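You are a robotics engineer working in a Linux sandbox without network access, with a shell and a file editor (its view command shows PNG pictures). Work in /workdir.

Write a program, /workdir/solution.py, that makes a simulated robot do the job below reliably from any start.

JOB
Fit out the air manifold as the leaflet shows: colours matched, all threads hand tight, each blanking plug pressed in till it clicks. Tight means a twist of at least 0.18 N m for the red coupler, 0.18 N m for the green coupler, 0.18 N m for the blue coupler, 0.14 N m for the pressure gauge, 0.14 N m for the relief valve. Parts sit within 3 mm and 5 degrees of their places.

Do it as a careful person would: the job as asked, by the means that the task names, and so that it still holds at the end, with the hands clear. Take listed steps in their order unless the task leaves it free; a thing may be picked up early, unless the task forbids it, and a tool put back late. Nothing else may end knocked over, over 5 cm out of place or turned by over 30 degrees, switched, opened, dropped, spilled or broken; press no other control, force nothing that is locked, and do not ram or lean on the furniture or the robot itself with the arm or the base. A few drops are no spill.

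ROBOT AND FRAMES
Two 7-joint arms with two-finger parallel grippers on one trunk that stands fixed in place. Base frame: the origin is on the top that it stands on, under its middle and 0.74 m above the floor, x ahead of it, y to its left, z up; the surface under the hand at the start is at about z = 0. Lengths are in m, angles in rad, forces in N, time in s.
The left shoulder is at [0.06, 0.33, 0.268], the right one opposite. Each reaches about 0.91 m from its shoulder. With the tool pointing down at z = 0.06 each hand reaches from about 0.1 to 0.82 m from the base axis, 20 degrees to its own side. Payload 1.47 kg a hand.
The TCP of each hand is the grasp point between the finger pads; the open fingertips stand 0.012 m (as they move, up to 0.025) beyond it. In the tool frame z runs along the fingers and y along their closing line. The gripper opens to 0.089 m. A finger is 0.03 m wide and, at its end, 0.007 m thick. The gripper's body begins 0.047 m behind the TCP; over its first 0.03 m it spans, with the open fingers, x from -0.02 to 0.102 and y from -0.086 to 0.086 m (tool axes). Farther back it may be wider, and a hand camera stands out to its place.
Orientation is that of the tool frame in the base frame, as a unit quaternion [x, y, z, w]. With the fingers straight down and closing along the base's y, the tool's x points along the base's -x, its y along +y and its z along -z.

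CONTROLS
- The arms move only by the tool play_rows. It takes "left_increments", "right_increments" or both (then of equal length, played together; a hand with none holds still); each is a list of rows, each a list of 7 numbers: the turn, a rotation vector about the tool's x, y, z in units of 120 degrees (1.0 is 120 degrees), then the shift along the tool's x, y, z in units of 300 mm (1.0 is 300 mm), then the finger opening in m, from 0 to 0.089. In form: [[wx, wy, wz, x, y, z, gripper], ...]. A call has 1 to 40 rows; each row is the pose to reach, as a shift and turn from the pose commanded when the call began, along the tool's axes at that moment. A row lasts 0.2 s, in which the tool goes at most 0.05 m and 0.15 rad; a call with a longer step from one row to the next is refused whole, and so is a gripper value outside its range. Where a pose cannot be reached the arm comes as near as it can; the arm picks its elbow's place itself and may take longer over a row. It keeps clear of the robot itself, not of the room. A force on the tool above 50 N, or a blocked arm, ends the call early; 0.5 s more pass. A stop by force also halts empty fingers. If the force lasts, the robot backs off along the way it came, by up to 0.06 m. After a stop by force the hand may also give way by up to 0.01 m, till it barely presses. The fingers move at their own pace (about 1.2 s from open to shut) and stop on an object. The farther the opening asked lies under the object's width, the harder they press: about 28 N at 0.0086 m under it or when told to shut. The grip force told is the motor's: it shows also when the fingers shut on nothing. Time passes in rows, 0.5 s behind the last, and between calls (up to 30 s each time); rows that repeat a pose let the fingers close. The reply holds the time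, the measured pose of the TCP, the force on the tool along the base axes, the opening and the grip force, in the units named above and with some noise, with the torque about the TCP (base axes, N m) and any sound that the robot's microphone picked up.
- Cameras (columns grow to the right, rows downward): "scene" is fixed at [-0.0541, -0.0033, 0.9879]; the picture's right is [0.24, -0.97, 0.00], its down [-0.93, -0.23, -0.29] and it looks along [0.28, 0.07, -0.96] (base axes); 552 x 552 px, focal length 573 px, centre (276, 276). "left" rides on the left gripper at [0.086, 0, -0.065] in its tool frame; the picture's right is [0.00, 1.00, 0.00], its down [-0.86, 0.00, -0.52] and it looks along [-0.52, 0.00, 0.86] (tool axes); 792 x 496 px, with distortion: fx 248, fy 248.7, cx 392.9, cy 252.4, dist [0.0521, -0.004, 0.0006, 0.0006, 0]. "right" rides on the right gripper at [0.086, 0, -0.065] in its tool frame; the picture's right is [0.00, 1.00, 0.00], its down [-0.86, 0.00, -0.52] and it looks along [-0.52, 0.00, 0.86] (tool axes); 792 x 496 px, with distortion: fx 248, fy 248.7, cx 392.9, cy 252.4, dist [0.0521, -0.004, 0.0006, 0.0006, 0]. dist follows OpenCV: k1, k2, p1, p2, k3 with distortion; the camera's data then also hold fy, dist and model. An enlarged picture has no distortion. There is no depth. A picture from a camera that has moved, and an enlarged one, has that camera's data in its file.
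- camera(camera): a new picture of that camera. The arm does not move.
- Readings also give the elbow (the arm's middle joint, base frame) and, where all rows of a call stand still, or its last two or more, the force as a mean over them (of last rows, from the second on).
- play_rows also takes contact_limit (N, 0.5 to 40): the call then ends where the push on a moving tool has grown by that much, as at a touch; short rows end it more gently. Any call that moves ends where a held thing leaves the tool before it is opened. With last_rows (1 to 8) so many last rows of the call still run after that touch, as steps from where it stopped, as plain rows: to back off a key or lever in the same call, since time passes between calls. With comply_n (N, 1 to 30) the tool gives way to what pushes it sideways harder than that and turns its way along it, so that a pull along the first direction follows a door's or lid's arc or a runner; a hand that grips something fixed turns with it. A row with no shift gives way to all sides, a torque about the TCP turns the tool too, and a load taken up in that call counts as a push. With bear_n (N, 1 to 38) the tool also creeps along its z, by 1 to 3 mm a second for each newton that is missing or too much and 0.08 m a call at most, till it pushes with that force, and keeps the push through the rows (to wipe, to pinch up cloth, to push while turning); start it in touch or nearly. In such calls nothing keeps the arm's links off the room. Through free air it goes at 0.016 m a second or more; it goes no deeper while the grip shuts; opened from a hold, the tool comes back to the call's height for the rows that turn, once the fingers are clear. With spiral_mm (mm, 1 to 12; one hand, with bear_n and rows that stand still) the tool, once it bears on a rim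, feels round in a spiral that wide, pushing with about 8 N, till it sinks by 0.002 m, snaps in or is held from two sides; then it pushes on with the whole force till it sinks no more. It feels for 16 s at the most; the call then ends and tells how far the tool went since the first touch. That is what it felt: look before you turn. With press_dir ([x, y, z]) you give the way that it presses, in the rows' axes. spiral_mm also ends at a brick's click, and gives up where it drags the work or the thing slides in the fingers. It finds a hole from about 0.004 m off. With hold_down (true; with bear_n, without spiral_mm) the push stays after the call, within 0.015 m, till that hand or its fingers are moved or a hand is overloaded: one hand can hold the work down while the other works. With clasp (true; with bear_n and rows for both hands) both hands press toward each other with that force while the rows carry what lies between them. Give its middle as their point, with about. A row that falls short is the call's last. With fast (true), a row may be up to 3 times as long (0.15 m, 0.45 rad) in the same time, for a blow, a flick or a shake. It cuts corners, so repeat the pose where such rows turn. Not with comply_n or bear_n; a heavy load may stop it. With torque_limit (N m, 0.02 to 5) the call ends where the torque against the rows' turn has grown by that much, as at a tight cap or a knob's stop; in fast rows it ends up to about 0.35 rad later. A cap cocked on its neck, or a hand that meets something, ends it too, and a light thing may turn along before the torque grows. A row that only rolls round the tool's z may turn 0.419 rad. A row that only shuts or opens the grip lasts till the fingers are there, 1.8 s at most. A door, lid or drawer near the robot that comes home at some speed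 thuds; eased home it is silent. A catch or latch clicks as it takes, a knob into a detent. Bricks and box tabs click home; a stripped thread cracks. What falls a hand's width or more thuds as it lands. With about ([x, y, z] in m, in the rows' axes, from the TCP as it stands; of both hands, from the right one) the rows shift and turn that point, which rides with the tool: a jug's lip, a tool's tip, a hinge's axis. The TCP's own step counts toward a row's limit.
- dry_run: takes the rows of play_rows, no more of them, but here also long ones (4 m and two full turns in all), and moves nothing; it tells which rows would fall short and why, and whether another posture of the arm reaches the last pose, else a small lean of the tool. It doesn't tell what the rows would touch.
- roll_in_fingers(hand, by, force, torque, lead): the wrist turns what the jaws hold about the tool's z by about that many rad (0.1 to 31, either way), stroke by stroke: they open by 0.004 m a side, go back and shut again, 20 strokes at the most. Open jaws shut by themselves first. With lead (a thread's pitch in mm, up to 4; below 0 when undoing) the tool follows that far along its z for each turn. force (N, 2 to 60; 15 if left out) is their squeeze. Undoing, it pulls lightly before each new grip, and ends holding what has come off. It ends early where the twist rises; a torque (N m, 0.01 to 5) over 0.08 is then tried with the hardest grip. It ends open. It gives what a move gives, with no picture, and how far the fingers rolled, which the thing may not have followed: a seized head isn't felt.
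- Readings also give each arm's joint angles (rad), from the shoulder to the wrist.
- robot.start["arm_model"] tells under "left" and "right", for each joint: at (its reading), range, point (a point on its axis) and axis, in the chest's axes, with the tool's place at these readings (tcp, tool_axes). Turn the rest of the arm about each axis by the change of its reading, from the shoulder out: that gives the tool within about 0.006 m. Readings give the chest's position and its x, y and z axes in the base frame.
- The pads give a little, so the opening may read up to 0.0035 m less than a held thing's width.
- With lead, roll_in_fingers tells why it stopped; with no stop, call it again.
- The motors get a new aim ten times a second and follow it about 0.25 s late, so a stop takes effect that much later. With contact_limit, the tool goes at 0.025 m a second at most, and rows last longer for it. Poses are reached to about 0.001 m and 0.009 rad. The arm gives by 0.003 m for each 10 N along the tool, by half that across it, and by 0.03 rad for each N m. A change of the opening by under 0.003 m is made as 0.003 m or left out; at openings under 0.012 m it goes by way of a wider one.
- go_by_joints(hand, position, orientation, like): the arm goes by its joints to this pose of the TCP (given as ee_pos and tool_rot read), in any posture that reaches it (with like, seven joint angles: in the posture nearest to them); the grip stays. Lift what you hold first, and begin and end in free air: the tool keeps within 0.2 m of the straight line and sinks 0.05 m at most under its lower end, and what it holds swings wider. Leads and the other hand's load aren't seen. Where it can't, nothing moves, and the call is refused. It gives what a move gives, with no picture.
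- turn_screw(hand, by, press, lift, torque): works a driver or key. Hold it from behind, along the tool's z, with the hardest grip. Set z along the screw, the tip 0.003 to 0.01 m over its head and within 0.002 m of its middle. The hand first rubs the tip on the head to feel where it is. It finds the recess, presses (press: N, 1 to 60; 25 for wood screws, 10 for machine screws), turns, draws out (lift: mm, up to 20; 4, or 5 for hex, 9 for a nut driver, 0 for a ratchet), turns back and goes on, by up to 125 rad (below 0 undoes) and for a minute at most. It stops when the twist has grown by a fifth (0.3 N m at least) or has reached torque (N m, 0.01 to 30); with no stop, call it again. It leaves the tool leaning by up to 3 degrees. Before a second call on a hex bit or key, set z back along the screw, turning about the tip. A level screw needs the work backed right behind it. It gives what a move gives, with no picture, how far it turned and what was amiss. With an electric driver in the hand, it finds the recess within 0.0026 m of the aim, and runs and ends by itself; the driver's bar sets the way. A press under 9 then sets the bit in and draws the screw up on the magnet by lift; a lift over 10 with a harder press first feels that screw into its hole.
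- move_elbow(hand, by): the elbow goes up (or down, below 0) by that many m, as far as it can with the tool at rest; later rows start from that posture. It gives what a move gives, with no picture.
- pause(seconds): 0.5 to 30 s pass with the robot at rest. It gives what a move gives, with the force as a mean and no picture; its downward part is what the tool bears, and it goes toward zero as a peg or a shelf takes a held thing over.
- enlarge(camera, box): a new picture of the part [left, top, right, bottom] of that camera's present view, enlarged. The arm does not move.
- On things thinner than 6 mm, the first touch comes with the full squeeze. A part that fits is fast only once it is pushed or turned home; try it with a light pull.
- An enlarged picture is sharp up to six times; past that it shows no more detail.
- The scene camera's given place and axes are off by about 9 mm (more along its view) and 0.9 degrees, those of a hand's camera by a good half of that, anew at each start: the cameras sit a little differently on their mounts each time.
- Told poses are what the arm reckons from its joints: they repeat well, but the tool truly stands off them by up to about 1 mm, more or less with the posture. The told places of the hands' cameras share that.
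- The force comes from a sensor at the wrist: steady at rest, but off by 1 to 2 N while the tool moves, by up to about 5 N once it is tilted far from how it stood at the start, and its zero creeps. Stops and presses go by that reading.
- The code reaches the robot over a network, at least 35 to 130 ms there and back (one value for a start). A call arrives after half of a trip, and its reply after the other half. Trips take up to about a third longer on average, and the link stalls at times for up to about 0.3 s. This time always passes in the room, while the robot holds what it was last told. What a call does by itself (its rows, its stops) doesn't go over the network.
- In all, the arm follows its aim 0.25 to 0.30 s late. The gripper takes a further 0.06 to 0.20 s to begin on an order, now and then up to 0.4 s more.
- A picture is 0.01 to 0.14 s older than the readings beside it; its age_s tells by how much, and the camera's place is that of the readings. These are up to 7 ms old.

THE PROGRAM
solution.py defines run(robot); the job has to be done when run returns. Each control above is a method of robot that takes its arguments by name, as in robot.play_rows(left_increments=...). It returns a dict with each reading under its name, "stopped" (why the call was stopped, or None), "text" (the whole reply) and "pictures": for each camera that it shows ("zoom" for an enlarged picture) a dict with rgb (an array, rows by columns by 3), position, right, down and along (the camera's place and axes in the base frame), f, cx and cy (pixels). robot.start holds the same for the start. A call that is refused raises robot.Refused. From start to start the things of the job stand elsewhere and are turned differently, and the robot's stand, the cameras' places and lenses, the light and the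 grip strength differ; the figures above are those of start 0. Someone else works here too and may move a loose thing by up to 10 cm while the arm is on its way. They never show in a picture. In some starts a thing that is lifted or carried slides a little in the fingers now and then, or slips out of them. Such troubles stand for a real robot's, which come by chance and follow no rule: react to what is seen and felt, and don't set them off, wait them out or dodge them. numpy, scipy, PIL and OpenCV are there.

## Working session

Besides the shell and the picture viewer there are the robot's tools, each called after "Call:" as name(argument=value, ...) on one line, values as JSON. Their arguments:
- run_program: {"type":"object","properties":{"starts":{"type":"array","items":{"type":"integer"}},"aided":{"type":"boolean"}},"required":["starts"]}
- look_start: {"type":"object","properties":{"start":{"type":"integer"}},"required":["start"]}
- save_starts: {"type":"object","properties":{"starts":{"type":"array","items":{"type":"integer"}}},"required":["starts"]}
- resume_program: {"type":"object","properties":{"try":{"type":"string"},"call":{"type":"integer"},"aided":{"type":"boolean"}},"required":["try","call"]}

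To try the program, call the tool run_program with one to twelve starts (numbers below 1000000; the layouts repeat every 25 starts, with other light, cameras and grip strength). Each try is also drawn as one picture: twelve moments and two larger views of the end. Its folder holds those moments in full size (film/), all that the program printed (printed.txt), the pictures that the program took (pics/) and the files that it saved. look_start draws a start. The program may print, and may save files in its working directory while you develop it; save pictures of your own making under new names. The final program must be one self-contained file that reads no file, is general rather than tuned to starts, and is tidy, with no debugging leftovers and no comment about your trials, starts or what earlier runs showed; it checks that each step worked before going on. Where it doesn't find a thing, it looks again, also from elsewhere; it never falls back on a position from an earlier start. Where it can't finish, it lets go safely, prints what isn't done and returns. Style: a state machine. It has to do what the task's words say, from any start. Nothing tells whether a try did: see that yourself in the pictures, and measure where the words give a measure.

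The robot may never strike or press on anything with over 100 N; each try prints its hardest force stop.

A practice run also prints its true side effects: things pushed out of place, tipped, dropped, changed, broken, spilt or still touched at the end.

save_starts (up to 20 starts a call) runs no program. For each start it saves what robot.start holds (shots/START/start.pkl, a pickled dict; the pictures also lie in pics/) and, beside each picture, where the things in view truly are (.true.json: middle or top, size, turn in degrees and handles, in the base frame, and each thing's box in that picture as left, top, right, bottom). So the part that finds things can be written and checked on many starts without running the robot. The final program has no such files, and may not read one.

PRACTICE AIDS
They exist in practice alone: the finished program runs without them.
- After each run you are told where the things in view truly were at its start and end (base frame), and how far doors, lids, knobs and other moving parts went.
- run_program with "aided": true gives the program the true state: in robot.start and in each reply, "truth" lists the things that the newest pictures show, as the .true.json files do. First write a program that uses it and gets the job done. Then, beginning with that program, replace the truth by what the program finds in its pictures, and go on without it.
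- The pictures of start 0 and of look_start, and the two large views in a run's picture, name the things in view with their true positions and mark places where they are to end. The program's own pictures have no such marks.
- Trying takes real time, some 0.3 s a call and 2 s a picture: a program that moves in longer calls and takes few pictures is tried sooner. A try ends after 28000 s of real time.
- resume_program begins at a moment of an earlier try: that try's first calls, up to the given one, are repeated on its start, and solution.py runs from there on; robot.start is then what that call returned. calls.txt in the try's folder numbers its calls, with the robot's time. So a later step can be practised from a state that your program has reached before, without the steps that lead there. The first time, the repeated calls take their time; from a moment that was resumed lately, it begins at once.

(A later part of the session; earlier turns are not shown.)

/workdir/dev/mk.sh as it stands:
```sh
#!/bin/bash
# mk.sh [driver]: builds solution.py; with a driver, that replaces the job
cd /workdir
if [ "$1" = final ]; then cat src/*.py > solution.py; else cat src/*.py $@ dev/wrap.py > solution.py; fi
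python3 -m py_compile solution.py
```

```bash
cd /workdir && cat src/30_find.py
```

```text
# ---------------------------------------------------------------- the things of the job

COLOURS = ("red", "green", "blue")
BOARD_TOP, PEG_TOP, MANIFOLD_TOP = 0.005, 0.022, 0.042
TAG_OFFSET = 0.0165
PORTS = {"gauge": 0.135, "red": 0.062, "green": 0.0, "blue": -0.062, "valve": -0.125}
STUD_TOPS = {"gauge": 0.056, "red": 0.060, "green": 0.060, "blue": 0.060, "valve": 0.056}
TABS = tuple(product((-0.095, 0.1), (-0.034, 0.034)))
STUD_RIMS = ((0.0053, 0, 1), (0.0062, 0.001, 0.4))
THREAD_PITCH, THREAD_ANGLE = 0.001337, 18.2
CELL = 0.14


class Section(NamedTuple):
    """A round piece of a part, between two depths under its top."""
    start: float
    end: float
    radius: float
    bore: float
    material: str


@dataclass(frozen=True)
class Kind:
    """A sort of part.

    rims are the circles that its top shows. It is gripped at its waist, which lies that far under its top,
    is that wide and is held that far beyond the TCP. stored, seated and fitted are heights of its top:
    on its board, set on its port, and fast. tilts are those at which it may come to rest.
    """
    name: str
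    sections: tuple
    rims: tuple
    width: float
    waist: float
    beyond: float
    stored: float
    seated: float
    fitted: float
    tilts: tuple = (0, np.pi / 2, np.pi)
    twist: float = 0.0

    @property
    def length(self):
        return self.sections[-1].end


def profile(*pieces):
    """Sections from the top down, each given by length, radius and bore in mm, and its material."""
    ends = np.cumsum([piece[0] for piece in pieces]) / 1000
    return tuple(Section(end - length / 1000, end, radius / 1000, bore / 1000, material)
                 for end, (length, radius, bore, material) in zip(ends, pieces))


RING = Kind("sealing ring", profile((4, 11.7, 7, "pale")), rims=((.0068, 0, 1), (.0119, 0, 1)),
            width=.024, waist=.002, beyond=.0205, stored=.017, seated=.050, fitted=.050,
            tilts=(0, 0.4, 0.8, 1.15, np.pi / 2))
COUPLER = Kind("coupler", profile((5, 10, 5, "brass"), (22.5, 13.5, 0, "colour"), (4.5, 10.3, 0, "brass"),
                                  (14, 11.6, 6.5, "brass")), rims=((.0103, 0, 1), (.0042, .001, 1)),
               width=.027, waist=.016, beyond=.008, stored=.051, seated=.1005, fitted=.096, twist=0.28)
GAUGE = Kind("pressure gauge", profile((0.1, 22, 0, "pale"), (4.9, 24.8, 0, "pale"), (13.5, 24.8, 0, "black"),
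                                       (19.5, 10.5, 6.5, "brass")),
             rims=((.0214, -.001, 1), (.0248, 0, 1)), tilts=(0, 0.98, np.pi / 2, np.pi),
             width=.050, waist=.009, beyond=.010, stored=.043, seated=.0885, fitted=.084, twist=0.23)
VALVE = Kind("relief valve", profile((1.2, 6.3, 0, "brass"), (6, 8, 0, "brass"), (4.3, 4, 0, "pale"),
                                     (23, 11.1, 0, "brass"), (13.5, 11.6, 6.5, "brass")),
             rims=((.008, .001, 1), (.0066, 0, 1)),
             width=.024, waist=.026, beyond=.016, stored=.053, seated=.0985, fitted=.094, twist=0.23)
PLUG = Kind("blanking plug", profile((2, 6.7, 0, "colour"), (18, 8.6, 0, "colour"), (4, 7.5, 0, "pale"),
                                     (15, 3.7, 0, "pale")), rims=((.0086, .001, 1), (.0068, 0, 1)),
            width=.018, waist=.010, beyond=.016, stored=.046, seated=.1215, fitted=.120)
KINDS = (GAUGE, COUPLER, VALVE, RING, PLUG)


@dataclass(eq=False)
class Part:
    """A part in the room or in a hand's own axes; its axis points from its foot to its top."""
    kind: Kind
    colour: str
    top: np.ndarray
    axis: np.ndarray
    measured: bool = False

    @property
    def middle(self):
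        return self.top - self.kind.length / 2 * self.axis

    @property
    def waist(self):
        return self.top - self.kind.waist * self.axis

    @property
    def tilt(self):
        return np.arccos(np.clip(self.axis[2], -1, 1))

    @property
    def is_upright(self):
        return self.tilt < 0.12

    @property
    def is_stored(self):
        return self.is_upright and abs(self.top[2] - self.kind.stored) < 0.0025

    @property
    def lowest(self):
        return min(self.top[2] - depth * self.axis[2] - section.radius * np.sin(self.tilt)
                   for section in self.kind.sections for depth in section[:2])

    def moved(self, shift):
        return replace(self, top=self.top + shift)

    def turned(self, turn):
        axis = Rotation.from_rotvec(turn).apply(self.axis)
        return replace(self, top=self.middle + self.kind.length / 2 * axis, axis=axis)

    def laid(self, spot, tilt, toward=0.0):
        """The same part with its middle over the spot, resting at the spot's height."""
        axis = np.sin(tilt) * heading(np.array(toward)) + np.cos(tilt) * UP
        part = replace(self, top=spot + self.kind.length / 2 * axis, axis=axis)
        return part.moved((spot[2] - part.lowest) * UP)

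    def out_of(self, position, axes):
        return replace(self, top=position + axes @ self.top, axis=axes @ self.axis)

    def into(self, position, axes):
        return replace(self, top=(self.top - position) @ axes, axis=self.axis @ axes)


@dataclass(eq=False)
class Step:
    """One part to be fitted to one port."""
    kind: Kind
    port: str
    fast: bool = False
    done: bool = False

    @property
    def colour(self):
        return self.port if self.kind in (COUPLER, PLUG) else None

    @property
    def mouth(self):
        """The height at which the part's foot meets its stud or coupler."""
        return COUPLER.fitted if self.kind is PLUG else STUD_TOPS[self.port]

    def part_at(self, top):
        return Part(self.kind, self.colour, top, UP)

    def __str__(self):
        return f"{self.kind.name} on the {self.port} port"


@dataclass
class Manifold:
    """Where the manifold lies: its middle stud at table height, and the way to its inlet."""
    middle: np.ndarray
    along: np.ndarray

    @property
    def back(self):
        return np.cross(self.along, UP)

    def stud(self, port):
        return at_height(self.middle + PORTS[port] * self.along, STUD_TOPS[port])

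    def spot(self, along, depth):
        return self.middle + along * self.along + depth * self.back

    def room(self, points):
        """Distance of points from the manifold's body and inlet, below zero inside."""
        local = (points - self.middle) @ np.array([self.along, self.back, UP]).T
        outside = np.abs(local - [0.0175, 0, 0]) - [0.1725, 0.0225, MANIFOLD_TOP]
        return norm(np.maximum(outside, 0)) + np.minimum(outside.max(-1), 0)

    def covers(self, point, margin=0.003):
        return bool(self.room(at_height(point, 0)) < margin)


class Bench:
    """What is known of the things on the table."""

    def __init__(self):
        self.manifold = None
        self.loose = []
        self.pegs = []
        self.port_tops = dict(STUD_TOPS)

    def note(self, part):
        """Enters a part that was seen, in place of its earlier sighting and of what stood there."""
        def is_outdated(old):
            same = (old.kind, old.colour) == (part.kind, part.colour) and part.kind is not RING
            return same or norm((old.top - part.top)[:2]) < 0.018
        self.loose = [old for old in self.loose if not is_outdated(old)] + [part]

    def forget(self, part):
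        self.loose = [other for other in self.loose if other is not part]

    def renew(self, cell, parts):
        """Enters the upright parts seen in a cell, in place of those that were known there."""
        self.loose = [old for old in self.loose if old.measured or np.abs(old.top - cell)[:2].max() > 0.45 * CELL]
        for part in parts:
            known = any(old.measured and norm((old.top - part.top)[:2]) < 0.025 for old in self.loose)
            if not known and not self.manifold.covers(part.top):
                self.note(part)

    def take(self, part):
        self.forget(part)
        if part.is_stored:
            self.pegs.append((part.top, PEG_TOP, 0.011 if part.kind is PLUG else 0.006))

    def parts_for(self, step):
        return [part for part in self.loose if (part.kind, part.colour) == (step.kind, step.colour)]

    def depth(self, points):
        """How far points lie behind the manifold, toward the leaflet and the wall."""
        if self.manifold is None:
            return points[..., 0] - 0.2
        return (points - self.manifold.middle) @ self.manifold.back

    def room_to_wall(self, points):
        return 0.44 - self.depth(points)

    def room_to_leaflet(self, points):
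        """Distance from the strip along the wall in which the leaflet leans and tall things stand."""
        return np.maximum((0.14 + 0.73 * points[..., 2] - self.depth(points)) / 1.24, points[..., 2] - 0.29)

    def room_to_things(self, centres, radii, skip):
        """For each set of balls, its least gap to the manifold and the parts, without those that stand at skip."""
        if self.manifold is None:
            return np.ones(len(centres))
        posts = [(self.manifold.stud(port), top, 0.025 if port == "gauge" and top > 0.07 else 0.013)
                 for port, top in self.port_tops.items()]
        posts += [(part.waist, max(part.top[2], 2 * part.middle[2] - part.lowest), part.kind.width / 2)
                  for part in self.loose]
        balls = np.array([[*place[:2], z, radius] for place, top, radius in posts + self.pegs
                          if skip is None or norm((place - skip)[:2]) > 0.01
                          for z in np.arange(top - 0.8 * radius, -radius, -radius)])
        return np.minimum(ball_gaps(centres, radii, balls[:, :3], balls[:, 3]),
                          (self.manifold.room(centres) - radii).min(1))


# ---------------------------------------------------------------- finding things

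def blobs(view, mask, z):
    """Middle and area of each patch of the mask, as if it lay level at this height."""
    count, labels, stats, middles = cv2.connectedComponentsWithStats(mask.astype(np.uint8))
    found = []
    for k in range(1, count):
        if stats[k, cv2.CC_STAT_AREA] >= 6:
            middle, right, below = view.on_plane(middles[k] + [[0, 0], [1, 0], [0, 1]], z)
            found.append((middle, stats[k, cv2.CC_STAT_AREA] * norm(np.cross(right - middle, below - middle))))
    return found


def find_manifold(view):
    """Looks for the red, green and blue tags in a row; gives the manifold or None."""
    tags = [[middle for middle, area in blobs(view, material_mask(view.rgb, colour), MANIFOLD_TOP)
             if 1.2e-4 < area < 1.2e-3 and norm(middle) < 0.8] for colour in COLOURS]
    best, least = None, 0.014
    for red, green in product(*tags[:2]):
        if abs(norm(red - green) - PORTS["red"]) > 0.01:
            continue
        for blue in tags[2]:
            misfit = norm(red + blue - 2 * green) + abs(norm(red - blue) - 2 * PORTS["red"])
            along = unit(red - blue)
            if misfit < least and along[1] > 0:
                middle = (red + green + blue) / 3 + TAG_OFFSET * np.cross(along, UP)
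                best, least = Manifold(at_height(middle, 0), along), misfit
    return best


def identify(view, kind, top):
    """The upright part whose top was outlined here, or None if its colours are not those of its kind."""
    inner, outer, depth, materials, least = {
        COUPLER: (.0112, .0128, .004, COLOURS, 0.45), PLUG: (.001, .006, 0, COLOURS, 0.9),
        VALVE: (.001, .006, 0, ("yellow",), 0.9), RING: (.008, .011, 0, ("pale",), 0.5),
        GAUGE: (.005, .020, 0, ("pale",), 0.5)}[kind]
    band = view.sample([circle(top - depth * UP, radius) for radius in np.linspace(inner, outer, 6)])
    share, material = max((material_mask(band, material).mean(), material) for material in materials)
    return Part(kind, material if material in COLOURS else None, top, UP) if share > least else None


def shows(view, part):
    """Whether the picture has the colours of this upright part at its place."""
    seen = identify(view, part.kind, part.top)
    return seen is not None and seen.colour == part.colour


def find_top(view, part, reach):
    """Where the top of an upright part stands, within reach of its given place; None if it is not there."""
    if view is None:
        return None
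    if part.kind is PLUG:
        found = match([Patch(view, part, reach, 0.0003)], part)
        return found.part.top if found.is_good else None
    if part.kind is RING and not part.is_stored:
        return find_rims(view, RING.rims[::-1], part.top, reach, least=0.4)
    return find_rims(view, part.kind.rims, part.top, reach)


def overlooks(view, cell):
    """Whether the camera sees all of a square cell of the table, steeply enough."""
    corners = cell + CELL / 2 * np.array([[-1, -1, 0], [-1, 1, 0], [1, -1, 0], [1, 1, 0]])
    return bool(view.sees(corners, margin=3).all() and unit(cell - view.position)[2] < -0.74)


def find_parts(view, cell):
    """The upright parts in a cell of the table."""
    found = []
    for kind in KINDS:
        step = 0.0008 if kind is GAUGE else 0.0004
        scores, grid = rim_scores(view, kind.rims, at_height(cell, kind.stored), 0.52 * CELL, step)
        peaks = (scores == cv2.dilate(scores, np.ones((25, 25)))) & (scores > (0.45 if kind is PLUG else 0.6))
        for top in grid[peaks][np.argsort(-scores[peaks])]:
            if all(norm((top - other.top)[:2]) > other.kind.width / 2 + 0.008 for other in found):
                part = identify(view, kind, top)
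                found += [part] if part else []
    return found


def rough_matches(views, part, spot, reach, taken):
    """For each way that the part may rest, its best fit within reach of the spot and away from the places taken."""
    matches = []
    for tilt in part.kind.tilts:
        poses = [part.laid(spot, tilt, toward) for toward in (ALL_YAWS if np.sin(tilt) > 0.01 else [0.0])]
        patches = [Patch(view, poses[0], reach, 0.0008) for view in views]
        allowed = np.all([norm((spot + patches[0].shifts - place)[..., :2]) > 0.014 for place in taken], axis=0)
        matches.append(best_of(match(patches, pose, allowed) for pose in poses))
    return matches


def find_stray(view, part, spot, taken):
    """The part as it lies in the cell round the spot and at the spot's height."""
    rough = best_of(rough_matches([view], part, spot, 0.54 * CELL, taken))
    return best_of(rough_matches([view], part, at_height(rough.part.middle, spot[2]), 0.012, taken))


def measure(views, guesses):
    """The pose of a part from two close pictures, starting from these guesses; None if it is at none of them."""
    fits = [refine([Patch(view, guess, 0.004, 0.0003) for view in views], guess, square_to(guess.axis))
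            for guess in guesses]
    fits = [fit for fit in fits if fit.is_good and fit.score > 0.88
            and all(match([Patch(view, fit.part, 0.0009, 0.0003)], fit.part).edges > 0.42 for view in views)]
    if not fits:
        return None
    found = best_of(fits).part
    if found.kind is RING and found.axis[2] < 0:
        found = found.turned(np.pi * square_to(found.axis)[0])
    rest = min(0, np.pi / 2, np.pi, key=lambda tilt: abs(tilt - found.tilt))
    if abs(rest - found.tilt) < 0.1:
        found = found.turned((found.tilt - rest) * square_to(found.axis)[0])
    return replace(found, measured=True)


def measure_near(views, part, heights, taken):
    """The pose of a part that rests in any way near its given place, at one of these heights; or None."""
    rough = [fit for height in heights
             for fit in rough_matches(views, part, at_height(part.middle, height), 0.025, taken)]
    return measure(views, [fit.part for fit in sorted(rough, key=lambda fit: -fit.score)[:5]])


def measure_slide(view, part, closing):
    """How far a part has slid between the fingers, which close along this direction."""
    sight = unit(view.position - part.middle)
    plane = np.array([closing, np.cross(sight, closing)])
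    patches = [Patch(view, part, 0.011, 0.0003, plane)]
    between = np.abs(patches[0].shifts @ closing) < 0.002
    stayed = match(patches, part, norm(patches[0].shifts) < 0.0025)
    slid = best_of(match(patches, part.moved(shift * sight), between) for shift in np.arange(-0.012, 0.0121, 0.001))
    slide = slid.part.top - part.top
    return (slide - slide @ closing * closing) * (slid.score > max(0.35, stayed.score + 0.1))
```

```bash
cd /workdir && cat src/40_plan.py src/45_transfer.py
```

```text
# ---------------------------------------------------------------- postures and routes

TRAVEL_HEIGHT, LOOKOUT_HEIGHT = 0.195, 0.34
SELF_GAP, FLIP_GAP = 0.023, 0.007


def cost_of(choice):
    return choice.cost


def is_flipped(joints):
    """Close to its own foot an arm only reaches down with the wrist turned over."""
    return np.abs(joints[..., 4]) > np.pi / 2


@dataclass
class Station:
    """A way to bring one hand down to a point: the tool's turn, and its places and postures from the top down."""
    side: str
    cost: float
    yaw: float
    lean: float
    places: np.ndarray
    postures: np.ndarray
    room: float

    @property
    def axes(self):
        return tool_down(self.yaw, self.lean)

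    @property
    def flipped(self):
        return bool(is_flipped(self.postures[0]))

    def is_like(self, other):
        return (self.side == other.side and abs(self.lean - other.lean) < 0.2 and abs(wrap(self.yaw - other.yaw)) < 0.5
                and norm(self.places[-1] - other.places[-1]) < 0.03)


class Planner:
    """Chooses postures and routes that keep clear of the robot itself and of what was seen.

    Stations like those in spurned, at which something went wrong, are taken last.
    """

    def __init__(self, chains, bench):
        self.chains, self.bench = chains, bench
        self.spurned = []

    def gaps(self, side, joints, opening, skip=None):
        """How much room each posture has to spare, the fingers and the other arm's moving links aside."""
        chain = self.chains[side]
        other = self.chains[SIDES[side == "left"]]
        balls = chain.balls(joints, opening)[:, :-FINGER_BALLS]
        radii, links = chain.radii[:-FINGER_BALLS], chain.links[:-FINGER_BALLS]
        moving, outer, inner = links >= 2, links >= 5, links <= 2
        column = ARM_BALLS[(ARM_BALLS[:, 0] <= 1) & (ARM_BALLS[:, 2] == 0), 1:]
        fixed = np.vstack([MAST_BALLS, np.vstack([column, SHOULDER_SWEEP]) + np.r_[other.foot, 0]])
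        low = balls[..., 2] - radii
        gaps = [ball_gaps(balls[:, outer], radii[outer], balls[:, inner], radii[inner]) - SELF_GAP,
                ball_gaps(balls[:, moving], radii[moving], fixed[:, :3], fixed[:, 3]) - SELF_GAP,
                low[:, (links >= 3) & (links < 7)].min(1) - 0.05,
                low[:, links == 7].min(1) - 0.008,
                (self.bench.room_to_wall(balls) - radii).min(1),
                self.bench.room_to_things(balls[:, outer], radii[outer], skip) - 0.001]
        return np.min(gaps, axis=0)

    def finger_gaps(self, places, turns, opening, skip):
        """How much room the open fingers have at each of these poses."""
        balls = np.array([[x, side * (opening / 2 + radius), z, radius] for side, x, (z, radius)
                          in product((-1, 1), (-.01, 0, .01), ((.02, .005), (.008, .006), (-.01, .01)))])
        centres = places[:, None] + np.einsum("nij,kj->nki", turns, balls[:, :3])
        return self.bench.room_to_things(centres, balls[:, 3], skip)

    def room_to_leaflet(self, side, joints, opening):
        chain = self.chains[side]
        return (self.bench.room_to_leaflet(chain.balls(joints, opening)) - chain.radii)[:, chain.links >= 3].min(1)

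    def slack(self, side, joints):
        limits = self.chains[side].limits
        return np.minimum(joints - limits[:, 0], limits[:, 1] - joints)

    def seeds(self, side, position):
        chain = self.chains[side]
        turn = chain.mirror[1] * azimuth(position - chain.foot)
        plain = [[turn + s, -0.5, -s, 2.5, -s / 2, 1.1, 0] for s in (0, -0.6, 0.6)]
        flipped = [[turn + s, -0.5, -0.8 * s, 2.7, 2.7, -0.9, 0] for s in (0.6, 1.0, 1.4)]
        return np.array(plain + flipped)

    def postures(self, side, position, turns):
        """Postures for each of the tool's turns, and the index of the turn that each serves."""
        chain = self.chains[side]
        seeds = self.seeds(side, position)
        index = np.repeat(np.arange(len(turns)), len(seeds))
        joints, axes = np.tile(seeds, (len(turns), 1)), turns[index]
        rolled = np.einsum("nji,nj->ni", chain.pose(joints)[1], axes[:, :, 0])
        joints[:, 6] = chain.mirror[1] * azimuth(rolled)
        joints, solved = chain.solve(position, axes, joints)
        joints[:, 6] = wrap(joints[:, 6])
        solved &= ~is_flipped(joints) | ((joints[:, 4] > 0) & (joints[:, 5] < 0))
        solved &= is_flipped(joints) | (joints[:, 5] > 0) | (axes[:, 2, 2] > -0.8)
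        return joints[solved], index[solved]

    def clear_of_shoulders(self, point, room):
        """The point, moved out level until it lies ahead of both shoulders and the mast, and that far from them."""
        point = np.maximum(point, [0.1, -np.inf, -np.inf])
        for foot in [chain.foot for chain in self.chains.values()] + [np.zeros(3)]:
            away = at_height(point, 0) - foot
            point = point + unit(away) * max(0.0, room - norm(away))
        return point

    def stations(self, side, point, opening, now, lean=0.0, hold=np.zeros(3), roll=0.0, yaws=ALL_YAWS):
        """All ways to bring the spot hold, given in the tool's axes, down to the point; the best first."""
        chain = self.chains[side]
        turns = np.array([tool_down(yaw, lean) for yaw in yaws])
        top = self.clear_of_shoulders(at_height(point, max(point[2], TRAVEL_HEIGHT)), 0.165)
        joints, index = self.postures(side, top, turns)
        if not len(joints):
            return []
        goal = point - turns[index] @ hold
        over = goal + np.clip(top[2] - goal[:, 2:], 0, 0.05) * UP
        places = np.stack([np.broadcast_to(top, goal.shape), (top + over) / 2, over, goal], 1)
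        postures, fits = [joints], np.ones(len(joints), bool)
        for k in (1, 2, 3):
            joints, solved = chain.solve(places[:, k], turns[index], joints, rounds=8)
            postures.append(joints)
            fits &= solved
        postures += [joints + turn * np.eye(7)[6] for turn in (-roll, -roll / 2, roll / 2, roll) if turn]
        postures = np.stack(postures, 1)
        flat = postures.reshape(-1, 7)
        gaps = self.gaps(side, flat, opening, point).reshape(len(postures), -1).min(1) - FLIP_GAP * is_flipped(joints)
        room = self.room_to_leaflet(side, flat, opening).reshape(len(postures), -1).min(1)
        slack = self.slack(side, postures).min(1)
        fits &= (gaps > 0) & (slack.min(1) > 0.04) & (np.abs(postures[..., 5]).min(1) > 0.2)
        pinch = np.maximum(0, 0.001 - self.finger_gaps(goal, turns[index], opening, point))
        cost = (6 * np.maximum(0, 1 - gaps / 0.02) ** 2 + 25 * np.maximum(0, 0.02 - room) + 3000 * pinch
                + 2 * (np.maximum(0, 1 - slack / [.4, .4, .4, .2, .2, .3, .5]) ** 2).sum(1)
                + 0.3 * np.abs(postures[:, 0, 2]) + 0.04 * np.abs(postures[:, 0] - now).sum(1)
                + 12 * abs(lean) + 3 * is_flipped(joints) + 3 * (is_flipped(joints) != is_flipped(now))
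                + 4 * max(0, norm(at_height(point, 0) - chain.foot) - 0.45))
        stations = [Station(side, cost[k], yaws[index[k]], lean, places[k], postures[k], room[k])
                    for k in np.flatnonzero(fits)]
        for station in stations:
            station.cost += 15 * sum(map(station.is_like, self.spurned))
        return sorted(stations, key=cost_of)

    def roll_room(self, side, joints, opening, skip):
        """The least and the greatest angle to which the tool can roll about its z from this posture."""
        turns = np.arange(-13, 14) / 10
        postures = joints + np.outer(turns * self.chains[side].mirror[1], np.eye(7)[6])
        barred = turns[(self.gaps(side, postures, opening, skip) < 0.011) | (np.abs(postures[:, 6]) > 2.6)]
        return float(max([-1.4, *barred[barred < -0.45]]) + 0.1), float(min([1.4, *barred[barred > 0.45]]) - 0.1)

    def leg(self, start, goal):
        return np.linspace(start, goal, 2 + int(np.abs(goal - start).max() / 0.1))

    def route(self, side, start, goal, opening, other_balls, loaded=False):
        """Postures to pass on the way from start to goal, or None."""
        chain = self.chains[side]
        ends = np.array([start, goal])
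        least_gap = min(0.004, self.gaps(side, ends, opening).min() - 0.002)
        least_room = min(0.02, self.room_to_leaflet(side, ends, opening).min() - 0.005)
        apart = ball_gaps(chain.balls(ends, opening), chain.radii, *other_balls)
        if apart[1] < SELF_GAP:
            return None
        least_apart = min(0.04, apart.min() - 0.002)
        positions, axes = chain.pose(ends)
        floor = min(positions[:, 2].min(), TRAVEL_HEIGHT) - 0.012
        flips = {bool(flip) for flip in is_flipped(ends)}
        upright = min(0.9 if len(flips) == 1 else 0.1, -axes[:, 2, 2].max() - 0.02) if loaded else -0.5

        def is_free(a, b):
            joints = self.leg(a, b)
            positions, axes = chain.pose(joints)
            return (positions[:, 2].min() > floor and -axes[:, 2, 2].max() > upright
                    and self.room_to_leaflet(side, joints, opening).min() >= least_room
                    and ball_gaps(chain.balls(joints, opening), chain.radii, *other_balls).min() >= least_apart
                    and self.gaps(side, joints, opening).min() >= least_gap)

        if is_free(start, goal):
            return [goal]
        vias = self.vias(side, flips)
        vias = np.vstack([np.c_[vias[:, :6], np.full(len(vias), roll)]
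                          for roll in (start[6], ends[:, 6].mean(), goal[6])])
        vias = vias[(self.gaps(side, vias, opening) > 0.01) & (self.room_to_leaflet(side, vias, opening) > least_room)]
        out, back = norm(vias - start), norm(vias - goal)
        leaves = [k for k in np.argsort(out)[:60] if is_free(start, vias[k])]
        arrives = [k for k in np.argsort(back)[:60] if is_free(vias[k], goal)]
        pairs = sorted(product(leaves, arrives),
                       key=lambda p: out[p[0]] + norm(vias[p[0]] - vias[p[1]]) + back[p[1]] + (p[0] != p[1]))
        for a, b in pairs[:400]:
            if a == b or is_free(vias[a], vias[b]):
                return [vias[a], goal] if a == b else [vias[a], vias[b], goal]
        return None

    def vias(self, side, flips):
        """Roomy postures all round the arm's foot, with the tool pointing down."""
        chain = self.chains[side]
        ring = []
        for flip, reach, height in product(sorted(flips), (0.22, 0.3), (0.22, 0.32, 0.4)):
            position = chain.foot + [reach, 0, height]
            seed = self.seeds(side, position)[3 * flip]
            joints, solved = chain.solve(position, tool_down(np.pi * flip), seed)
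            ring += [joints[0] + turn * np.eye(7)[0] for turn in np.arange(-2.0, 2.01, 0.33) if solved[0]]
        ring = np.array(ring)
        return ring[self.slack(side, ring)[:, :6].min(1) > 0.03]

    def parking(self, side, now, opening, avoid):
        """High postures that leave room for the balls to avoid, the best first."""
        chain = self.chains[side]
        vias = self.vias(side, {bool(is_flipped(now))})
        vias = np.vstack([np.c_[vias[:, :6], np.full(len(vias), roll)] for roll in (now[6], 0)])
        positions = chain.pose(vias)[0]
        vias = vias[(positions[:, 2] > 0.3) & (positions[:, 0] > chain.foot[0])]
        vias = vias[(self.gaps(side, vias, opening) > 0.01) & (self.room_to_leaflet(side, vias, opening) > 0.02)]
        balls = chain.balls(vias, opening).reshape(-1, 1, 3)
        apart = ball_gaps(balls, np.zeros(1), *avoid).reshape(-1, len(chain.radii)) - chain.radii
        return vias[np.argsort(norm(vias - now) + 150 * (np.maximum(0, 0.14 - apart) ** 2).sum(1))]


# ---------------------------------------------------------------- choosing how to take a part and where to

UPRIGHT_LEANS = (0.0, -0.13, -0.24, -0.33)
FALLEN_LEANS = (0.0, -0.25, -0.4, -0.52, 0.4, 1.05, 1.17)
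LEAST_LEAN, MOST_LEAN = -0.56, 1.25
REST_SPOTS = ((0, 0.075), (0, 0.11), (-0.07, 0.09), (0.07, 0.09))


class Grasp(NamedTuple):
    """The tool's lean and possible yaws, how far the part then tilts toward the camera, and its width."""
    lean: float
    yaws: np.ndarray
    tilt: float
    width: float


@dataclass
class Transfer:
    """Takes a part to its port, or to a rest on the table from which it can be taken better."""
    cost: float
    part: Part
    width: float
    opening: float
    pick: Station
    place: Station
    to_port: bool


def cost_of_both(pick, place):
    """Turning the wrist over on the way tips the part about, so that is a last resort."""
    swing = np.linalg.norm(pick.postures[0] - place.postures[0])
    return pick.cost + place.cost + 0.1 * swing + 28 * (pick.flipped != place.flipped)


def grasps(part):
    kind = part.kind
    if part.is_upright:
        return [Grasp(lean, ALL_YAWS, 0.0, kind.width) for lean in UPRIGHT_LEANS]
    toward = azimuth(part.axis)
    ways = [Grasp(lean, [toward + turn] if np.sin(part.tilt) > 0.1 else ALL_YAWS, sign * part.tilt, kind.width)
            for lean in FALLEN_LEANS for sign, turn in ((1, 0), (-1, np.pi))]
    if kind is not RING and abs(part.axis[2]) < 0.1:
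        ways.append(Grasp(0.0, [toward - np.pi / 2, toward + np.pi / 2], part.tilt, kind.length))
    return ways


def support_of(part):
    """The height of what the fingertips would meet beside the part."""
    if part.is_stored:
        return PEG_TOP if part.kind is PLUG else BOARD_TOP
    return part.lowest


def fingertip_depth(spots, lean):
    """How far the lowest fingertip corner lies under spots between the pads."""
    return (FINGER_HALF_WIDTH * abs(np.sin(lean)) + spots[..., 0] * np.sin(lean)
            + (FINGERTIP - spots[..., 2]) * np.cos(lean))


def choose_hold(kind, *limits):
    """The spot between the pads, nearest the usual one, that keeps the fingertips within each (lean, depth)."""
    spots = np.array([[x, 0, z] for x, z in product(np.arange(-20, 21) / 2000, np.arange(16, 49) / 2000)])
    for lean, depth in limits:
        spots = spots[fingertip_depth(spots, lean) <= depth - 0.0009]
    return min(spots, key=lambda spot: norm((spot - [0, 0, kind.beyond]) / [0.015, 1, 0.008]), default=None)


class Chooser:
    """Finds the cheapest transfer for a step."""

    def __init__(self, planner, arms, step):
        self.planner, self.bench, self.arms, self.step = planner, planner.bench, arms, step

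    def best(self, part):
        plans = [plan for grasp in grasps(part) for plan in self.to_port(part, grasp)]
        for toll, progress in ((30, True), (60, False)):
            if all(plan.cost > toll for plan in plans):
                plans += [replace(plan, cost=plan.cost + toll) for grasp in grasps(part)
                          for plan in self.to_rest(part, grasp, progress)]
        return min(plans, key=cost_of, default=None)

    def to_port(self, part, grasp):
        kind, step = part.kind, self.step
        if grasp.width != kind.width:
            return []
        lean = grasp.lean + grasp.tilt
        goal = at_height(self.bench.manifold.stud(step.port), kind.seated - kind.waist)
        entered = max(kind.seated, step.mouth - 0.008 + kind.length) - kind.waist
        floor = step.mouth if kind is PLUG else MANIFOLD_TOP
        return self.transfers(part, grasp, [goal], lean, entered - floor, roll=0.5 if kind.twist and not lean else 0)

    def to_rest(self, part, grasp, progress):
        """Transfers that set the part down more upright than it lay or, without progress, just elsewhere.

        A part that is left lying lies along the manifold, where a hand has room to take it again.
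        """
        if progress and (part.is_upright or grasp.width != part.kind.width):
            return []
        tilt = np.sign(grasp.tilt) * np.pi / 2 * (part.tilt > 2.2) if progress else grasp.tilt
        height = part.laid(np.zeros(3), abs(tilt)).waist[2]
        goals = [at_height(goal, height) for goal in self.free_rests()]
        lengthwise = azimuth(self.bench.manifold.along) + np.pi / 2 * (grasp.width != part.kind.width)
        yaws = ALL_YAWS[np.abs(np.sin(ALL_YAWS - lengthwise) * np.sin(tilt)) < 0.45]
        plans = self.transfers(part, grasp, goals, grasp.lean + grasp.tilt - tilt, height, yaws=yaws)
        return [replace(plan, to_port=False) for plan in plans]

    def free_rests(self):
        spots = [self.bench.manifold.spot(*spot) for spot in REST_SPOTS]
        return [spot for spot in spots if all(norm((other.top - spot)[:2]) > 0.06 for other in self.bench.loose)]

    def transfers(self, part, grasp, goals, lean, depth, **options):
        hold = choose_hold(part.kind, (grasp.lean, part.waist[2] - support_of(part)), (lean, depth))
        if hold is None or not LEAST_LEAN < lean < MOST_LEAN:
            return []
        spot = part.waist if grasp.width == part.kind.width else part.middle
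        opening = grasp.width + (0.012 if part.measured else 0.018)
        plans = []
        for side, arm in self.arms.items():
            picks = self.planner.stations(side, spot, opening, arm.joints, grasp.lean, hold, yaws=grasp.yaws)
            if not part.is_stored:
                least_room = min(0, self.bench.room_to_leaflet(spot) - 0.035)
                picks = [replace(pick, cost=pick.cost + 600 * max(0, least_room - pick.room)) for pick in picks]
            places = [place for goal in (goals if picks else ()) for place
                      in self.planner.stations(side, goal, opening, arm.joints, lean, hold, **options)]
            plans += [Transfer(cost_of_both(pick, place), part, grasp.width, opening, pick, place, True)
                      for pick, place in product(picks, places)]
        return sorted(plans, key=cost_of)[:1]

    def aside(self, plan, held):
        """The transfer under way, led to a rest instead of its goal; None if the arm reaches none."""
        arm, lean = self.arms[plan.place.side], plan.place.lean
        part = held.out_of(np.zeros(3), plan.place.axes)
        height = max(part.waist[2] - part.lowest, fingertip_depth(held.waist, lean))
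        places = [place for goal in self.free_rests() for place in self.planner.stations(
            arm.side, at_height(goal, height), plan.opening, arm.joints, lean, held.waist)
            if place.flipped == plan.place.flipped]
        return replace(plan, place=min(places, key=cost_of), to_port=False) if places else None
```

```bash
cd /workdir && cat src/50_arm.py src/55_calib.py
```

```text
# ---------------------------------------------------------------- moving an arm

SIDEWAYS_GIVE = 0.00015
ROW_TURN, ROW_SHIFT = np.radians(120), 0.3


class Arm:
    """One arm with its hand and camera; readings is shared by both arms."""

    def __init__(self, robot, side, readings):
        self.robot, self.side, self.readings = robot, side, readings
        self.chain = Chain(robot.start, side)
        self.opening = min(WIDE_OPEN, round(self.width, 3))
        place, axes = View(robot.start["pictures"][side]).told
        tool = Rotation.from_quat(robot.start[side + "_tool_rot"]).as_matrix()
        self.camera_place, self.camera_axes = (place - robot.start[side + "_ee_pos"]) @ tool, tool.T @ axes
        self.mount = np.zeros(6)
        self.sounds = []
        self.aim = self.position, self.axes

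    @property
    def position(self):
        return np.array(self.readings[self.side + "_ee_pos"])

    @property
    def axes(self):
        return Rotation.from_quat(self.readings[self.side + "_tool_rot"]).as_matrix()

    @property
    def joints(self):
        return np.array(self.readings[self.side + "_joint angles"])

    @property
    def width(self):
        return self.readings[self.side + "_grip_width"]

    @property
    def force(self):
        return np.array(self.readings[self.side + "_force"])

    def holds(self, width):
        return abs(self.width - width) < 0.004 and self.width > self.opening + 0.001

    def balls(self):
        return self.chain.balls(self.joints, self.opening)[0], self.chain.radii

    def command(self, name, **arguments):
        try:
            reply = getattr(self.robot, name)(**arguments)
        except self.robot.Refused as refusal:
            raise Setback(f"{name} was refused: {refusal}") from None
        self.sounds += [line for line in reply["text"].splitlines() if line.startswith("heard")]
        self.readings.update({key: value for key, value in reply.items() if key.startswith(SIDES)})
        return reply

    def aim_here(self):
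        """Rows start from the commanded pose; after a stop or a touch that is the tool's own."""
        self.aim = self.position, self.axes

    def play(self, rows, **limits):
        reply = self.command("play_rows", **{self.side + "_increments": rows}, **limits)
        here, frame = self.aim
        self.aim = (here + frame @ rows[-1][3:6] * ROW_SHIFT,
                    frame @ Rotation.from_rotvec(np.array(rows[-1][:3]) * ROW_TURN).as_matrix())
        if reply["stopped"] or "bear_n" in limits or "out of reach" in reply["text"]:
            self.aim_here()
        return reply

    def rows_along(self, points, axes=None, pace=0.03):
        """Rows that pass the points in turn; the tool takes its new axes on the first stretch."""
        here, frame = self.aim
        turn = np.zeros(3) if axes is None else Rotation.from_matrix(frame.T @ axes).as_rotvec()
        rows, shift, turned = [], np.zeros(3), np.zeros(3)
        for point in points:
            goal = (point - here) @ frame
            count = int(max(norm(goal - shift) / pace, norm(turn - turned) / 0.13)) + 1
            for share in np.arange(1, count + 1) / count:
                rows.append([*((turned + share * (turn - turned)) / ROW_TURN).tolist(),
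                             *((shift + share * (goal - shift)) / ROW_SHIFT).tolist(), float(self.opening)])
            shift, turned = goal, turn
        return rows

    def still(self, count=1):
        return [[0, 0, 0, 0, 0, 0, float(self.opening)]] * count

    def glide(self, *points, axes=None, pace=0.03, **limits):
        """Moves through free air and comes to rest; anything that stops the move is a setback."""
        for remaining in (points, points[-1:]):
            rows = self.rows_along(remaining, axes, pace)
            reply = self.play(rows + rows[-1:] * 2, **limits)
            if reply["stopped"]:
                raise Setback(f"the {self.side} hand was stopped: {reply['stopped']}")
            if norm(self.position - points[-1]) < 0.0015:
                return
            self.aim_here()
        if norm(self.position - points[-1]) > 0.004:
            raise Setback(f"the {self.side} hand does not reach its goal")

    def feel_along(self, point, force, pace=0.002):
        """Moves slowly toward the point; tells whether it met this force on the way."""
        rows = self.rows_along([point], pace=max(pace, norm(point - self.aim[0]) / 36))
        met = bool(self.play(rows + rows[-1:] * 2, contact_limit=force)["stopped"])
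        if not met and norm(self.aim[0] - point) > 0.003:
            raise Setback(f"the {self.side} hand does not reach down far enough")
        return met

    def bear(self, force):
        """Pushes along the tool with this force, and eases what the last push has built up sideways."""
        ease = (self.force @ self.axes * [1, 1, 0] * SIDEWAYS_GIVE / ROW_SHIFT).tolist()
        self.play([[0, 0, 0, *ease, float(self.opening)]] * 8, bear_n=force)

    def back_off(self, distance):
        """Draws the tool back along its fingers, whatever it was last told."""
        rows = self.rows_along([self.aim[0] - distance * self.aim[1][:, 2]], pace=0.008)
        self.play(rows + rows[-1:] * 2)
        self.aim_here()

    def grip(self, opening):
        self.opening = opening
        return self.play(self.still())

    def swing(self, goal, stride=1.0):
        """Goes to a posture by the joints, in pieces short enough to keep to the planned line."""
        start = self.joints
        count = int(np.abs((goal - start) * [1, 1, 1, 1, 1, 1.4, 0.3]).max() / stride) + 1
        for joints in np.linspace(start, goal, count + 1)[1:]:
            (position,), (axes,) = self.chain.pose(joints)
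            try:
                reply = self.command("go_by_joints", hand=self.side, position=position.tolist(), like=joints.tolist(),
                                     orientation=Rotation.from_matrix(axes).as_quat().tolist())
            except Setback:
                if stride < 0.2:
                    raise
                self.swing(joints, stride / 3)
                continue
            self.aim = position, axes
            if reply["stopped"]:
                self.aim_here()
                raise Setback(f"the {self.side} arm was stopped on its way: {reply['stopped']}")

    def unwind(self):
        """Frees a wrist that has come to the end of its range; the TCP stays where it is."""
        joints = self.joints
        if np.abs(joints[[4, 6]]).max() > 3.0:
            joints[6] = np.clip(joints[6], -2.5, 2.5)
            axes = self.chain.pose(joints)[1][0]
            joints[4] = np.clip(joints[4], -2.7, 2.7)
            self.swing(self.chain.solve(self.position, axes, joints)[0][0])

    def look(self):
        return View(self.command("camera", camera=self.side)["pictures"][self.side], self.mount)

    def expected_view(self, *pose):
        """The camera's place and lens at a pose of the tool, or at its present one, without a new picture."""
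        position, axes = pose or (self.position, self.axes)
        right, down, along = (axes @ self.camera_axes).T
        return View(dict(self.robot.start["pictures"][self.side], right=right, down=down, along=along,
                         position=position + axes @ self.camera_place), self.mount)

    def look_closely(self, point, radius, mount=None):
        """An enlarged picture of the ball of this radius round the point, or None if out of view."""
        mount = self.mount if mount is None else mount
        view = self.expected_view()
        view.set_mount(mount)
        if not view.sees(point, margin=12):
            return None
        reach = np.abs(view.project(point + radius * np.vstack([view.axes.T[:2], -view.axes.T[:2]]))
                       - view.project(point)).max(0)
        half = view.size / 2 * np.clip((2 * reach / view.size).max(), 1 / 6, 0.5)
        middle = np.clip(view.project(point), half, view.size - half)
        box = np.round(np.r_[middle - half, middle + half]).astype(int).tolist()
        return View(self.command("enlarge", camera=self.side, box=box)["pictures"]["zoom"], mount)


def fit_mount(sightings, manifold):
    """Finds the camera's mount and the manifold's place from studs seen in many poses; also counts those that fit."""
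    def manifold_at(values):
        return Manifold(at_height(values[6:8], 0), heading(values[8]))

    def misfits(values):
        errors = []
        for view, port, pixel in sightings:
            view.set_mount(values[:6])
            stud = manifold_at(values).stud(port)
            errors.append((view.on_plane(pixel, stud[2]) - stud)[:2])
        return np.array(errors)

    def residuals(values):
        errors = misfits(values) / 0.0002
        return np.r_[(errors / (1 + norm(errors)[:, None] ** 2) ** 0.25).ravel(), (values - guess) / doubt]

    guess = np.r_[np.zeros(6), manifold.middle[:2], azimuth(manifold.along)]
    doubt = np.r_[[0.004] * 3, [0.006] * 3, 0.015, 0.015, 0.05]
    values = least_squares(residuals, guess, x_scale=doubt).x
    return values[:6], manifold_at(values), int((norm(misfits(values)) < 0.0006).sum())
```

Call:
run_program(starts=[7], aided=true)

```text
start 7: the program ran to its end; ended at 2020 s after 726 calls; force stops 0; side effects: none; picture: runs/034_start7/film.png
truly, at the start (base frame, m): sealing ring middle [0.148, 0.221, 0.015], turned -115.0 degrees; sealing ring middle [0.115, 0.148, 0.015], turned -115.0 degrees; sealing ring middle [0.286, -0.418, 0.015], turned -87.0 degrees; red coupler middle [0.175, 0.121, 0.028], turned -115.0 degrees; red blanking plug middle [0.235, 0.093, 0.027], turned -115.0 degrees; green coupler middle [0.352, -0.415, 0.028], turned -87.0 degrees; green blanking plug middle [0.418, -0.411, 0.027], turned -87.0 degrees; blue coupler middle [0.356, -0.495, 0.028], turned -87.0 degrees; blue blanking plug middle [0.422, -0.491, 0.027], turned -87.0 degrees; pressure gauge middle [0.25, 0.176, 0.024], turned -115.0 degrees; relief valve middle [0.29, -0.498, 0.029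], turned -87.0 degrees; leaflet middle [0.562, -0.103, 0.133], turned -97.0 degrees; parts board middle [0.354, -0.455, 0.011], turned -87.0 degrees; parts board middle [0.191, 0.157, 0.011], turned -115.0 degrees
truly, at the end (base frame, m): sealing ring middle [0.194, -0.242, 0.048], turned -10.0 degrees; sealing ring middle [0.195, -0.118, 0.048], turned -127.0 degrees; sealing ring middle [0.194, -0.18, 0.048], turned -51.0 degrees; red coupler middle [0.195, -0.118, 0.073], turned -108.0 degrees; red blanking plug middle [0.195, -0.118, 0.101], turned -140.0 degrees; green coupler middle [0.195, -0.18, 0.073], turned 14.0 degrees; green blanking plug middle [0.195, -0.18, 0.101], turned -10.0 degrees; blue coupler middle [0.195, -0.242, 0.073], turned 17.0 degrees; blue blanking plug middle [0.195, -0.242, 0.101], turned 105.0 degrees; pressure gauge middle [0.195, -0.045, 0.065], turned -145.0 degrees; relief valve middle [0.195, -0.305, 0.07], turned -24.0 degrees; parts board middle [0.354, -0.454, 0.011], turned -87.0 degrees; parts board middle [0.191, 0.157, 0.011], turned -115.0 degrees; leaflet middle [0.562, -0.103, 0.133], turned -97.0 degrees; can of leak finder middle [0.605, 0.32, 0.103], turned -90.0 degrees
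[101] DROP mid sealing ring at [0.19 0.04 0.2 ] [0.129, 0.092, 0.005] 19
sealing ring on the red port: dropped
[104] ex>SEAR
[111] se>CHOO
[178] se>CHOO
[184] ex>CHOO [129  92   6] 17
[193] seali r 0.00>-0.29 port c11 w0.024
sealing ring on the blue port: the fingers met something on the way down
[200] ex>CHOO [129  91   5] 15
[207] seali r -0.25>-0.52 port c10 w0.024
sealing ring on the blue port: the fingers met something on the way down
[213] ex>CHOO [129  90   6] 17
[220] seali r 0.00>-0.29 port c26 w0.024
sealing ring on the blue port: the fingers met something on the way down
[226] ex>CHOO [129  90   6] 17
[233] seali r -0.25>-0.54 port c28 w0.024
sealing ring on the blue port: the fingers met something on the way down
[239] ex>CHOO [129  90   6] 15
[247] seali r 0.40>0.66 port c19 w0.024
sealing ring on the blue port: the fingers met something on the way down
[253] ex>CHOO [128  90   6] 15
[261] seali r 0.00>-0.26 port c39 w0.024
[345] DROP mid coupler at [ 0.3  -0.26  0.2 ] [0.272, -0.235, 0.014] 90
coupler on the green port: dropped
[348] ex>CHOO [ 272 -235   14] 90
[358] coupl l 0.00>0.00 rest c61 w0.027
[366] set_down>EXAM
[370] ex>CHOO [ 283 -102   13] 90
[377] coupl l -0.52>1.05 port c24 w0.027
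coupler on the green port: the fingers met something on the way down
[383] ex>CHOO [ 283 -101   15] 90
[390] coupl l -0.40>1.17 port c39 w0.027
[502] DROP low pressure gauge at [0.25 0.18 0.09] [0.25, 0.176, 0.024] 0
pressure gauge on the gauge port: dropped
[506] ex>CHOO [250 176  26] 0
[513] press l 0.00>0.00 port c1 w0.05
[654] DROP top blanking plug at [ 0.42 -0.41  0.2 ] [0.418, -0.411, 0.027] 0
blanking plug on the green port: dropped
[657] ex>CHOO [ 417 -410   27] 0
[670] blank r 0.00>0.00 port c3 w0.018
calls 726 clock 2020.2
```

```bash
cd /workdir && dev/mk.sh final && wc -l solution.py && awk 'length > 120 {print FILENAME": "FNR": "length}' solution.py; python3 -m pyflakes solution.py 2>&1 | head; python3 - <<'E'
import ast,re,collections
src=open('/workdir/solution.py').read()
t=ast.parse(src)
names=set()
for n in ast.walk(t):
    if isinstance(n,(ast.FunctionDef,ast.ClassDef)): names.add(n.name)
    if isinstance(n,ast.Name) and isinstance(n.ctx,ast.Store): names.add(n.id)
    if isinstance(n,ast.Attribute) and isinstance(n.ctx,ast.Store): names.add(n.attr)
    if isinstance(n,ast.alias): names.add(n.asname or n.name)
    if isinstance(n,ast.arg): names.add(n.arg)
for n in sorted(names):
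    c=len(re.findall(r'\b'+re.escape(n)+r'\b',src))
    if c<2: print(n,c)
E
grep -n -i -E 'trial|start [0-9]|debug|open\(|truth|pickle|save' solution.py; md5sum solution.py
```

```text
1857 solution.py
solution.py: 1719: 121
python3.13: No module named pyflakes
__str__ 1
approach 1
calibrate 1
carry 1
check 1
choose 1
finish 1
labels 1
loosen 1
orient 1
press 1
recover 1
seat 1
set_down 1
survey 1
tighten 1
82543d9f0f047347866dc016a0f65200  solution.py
```

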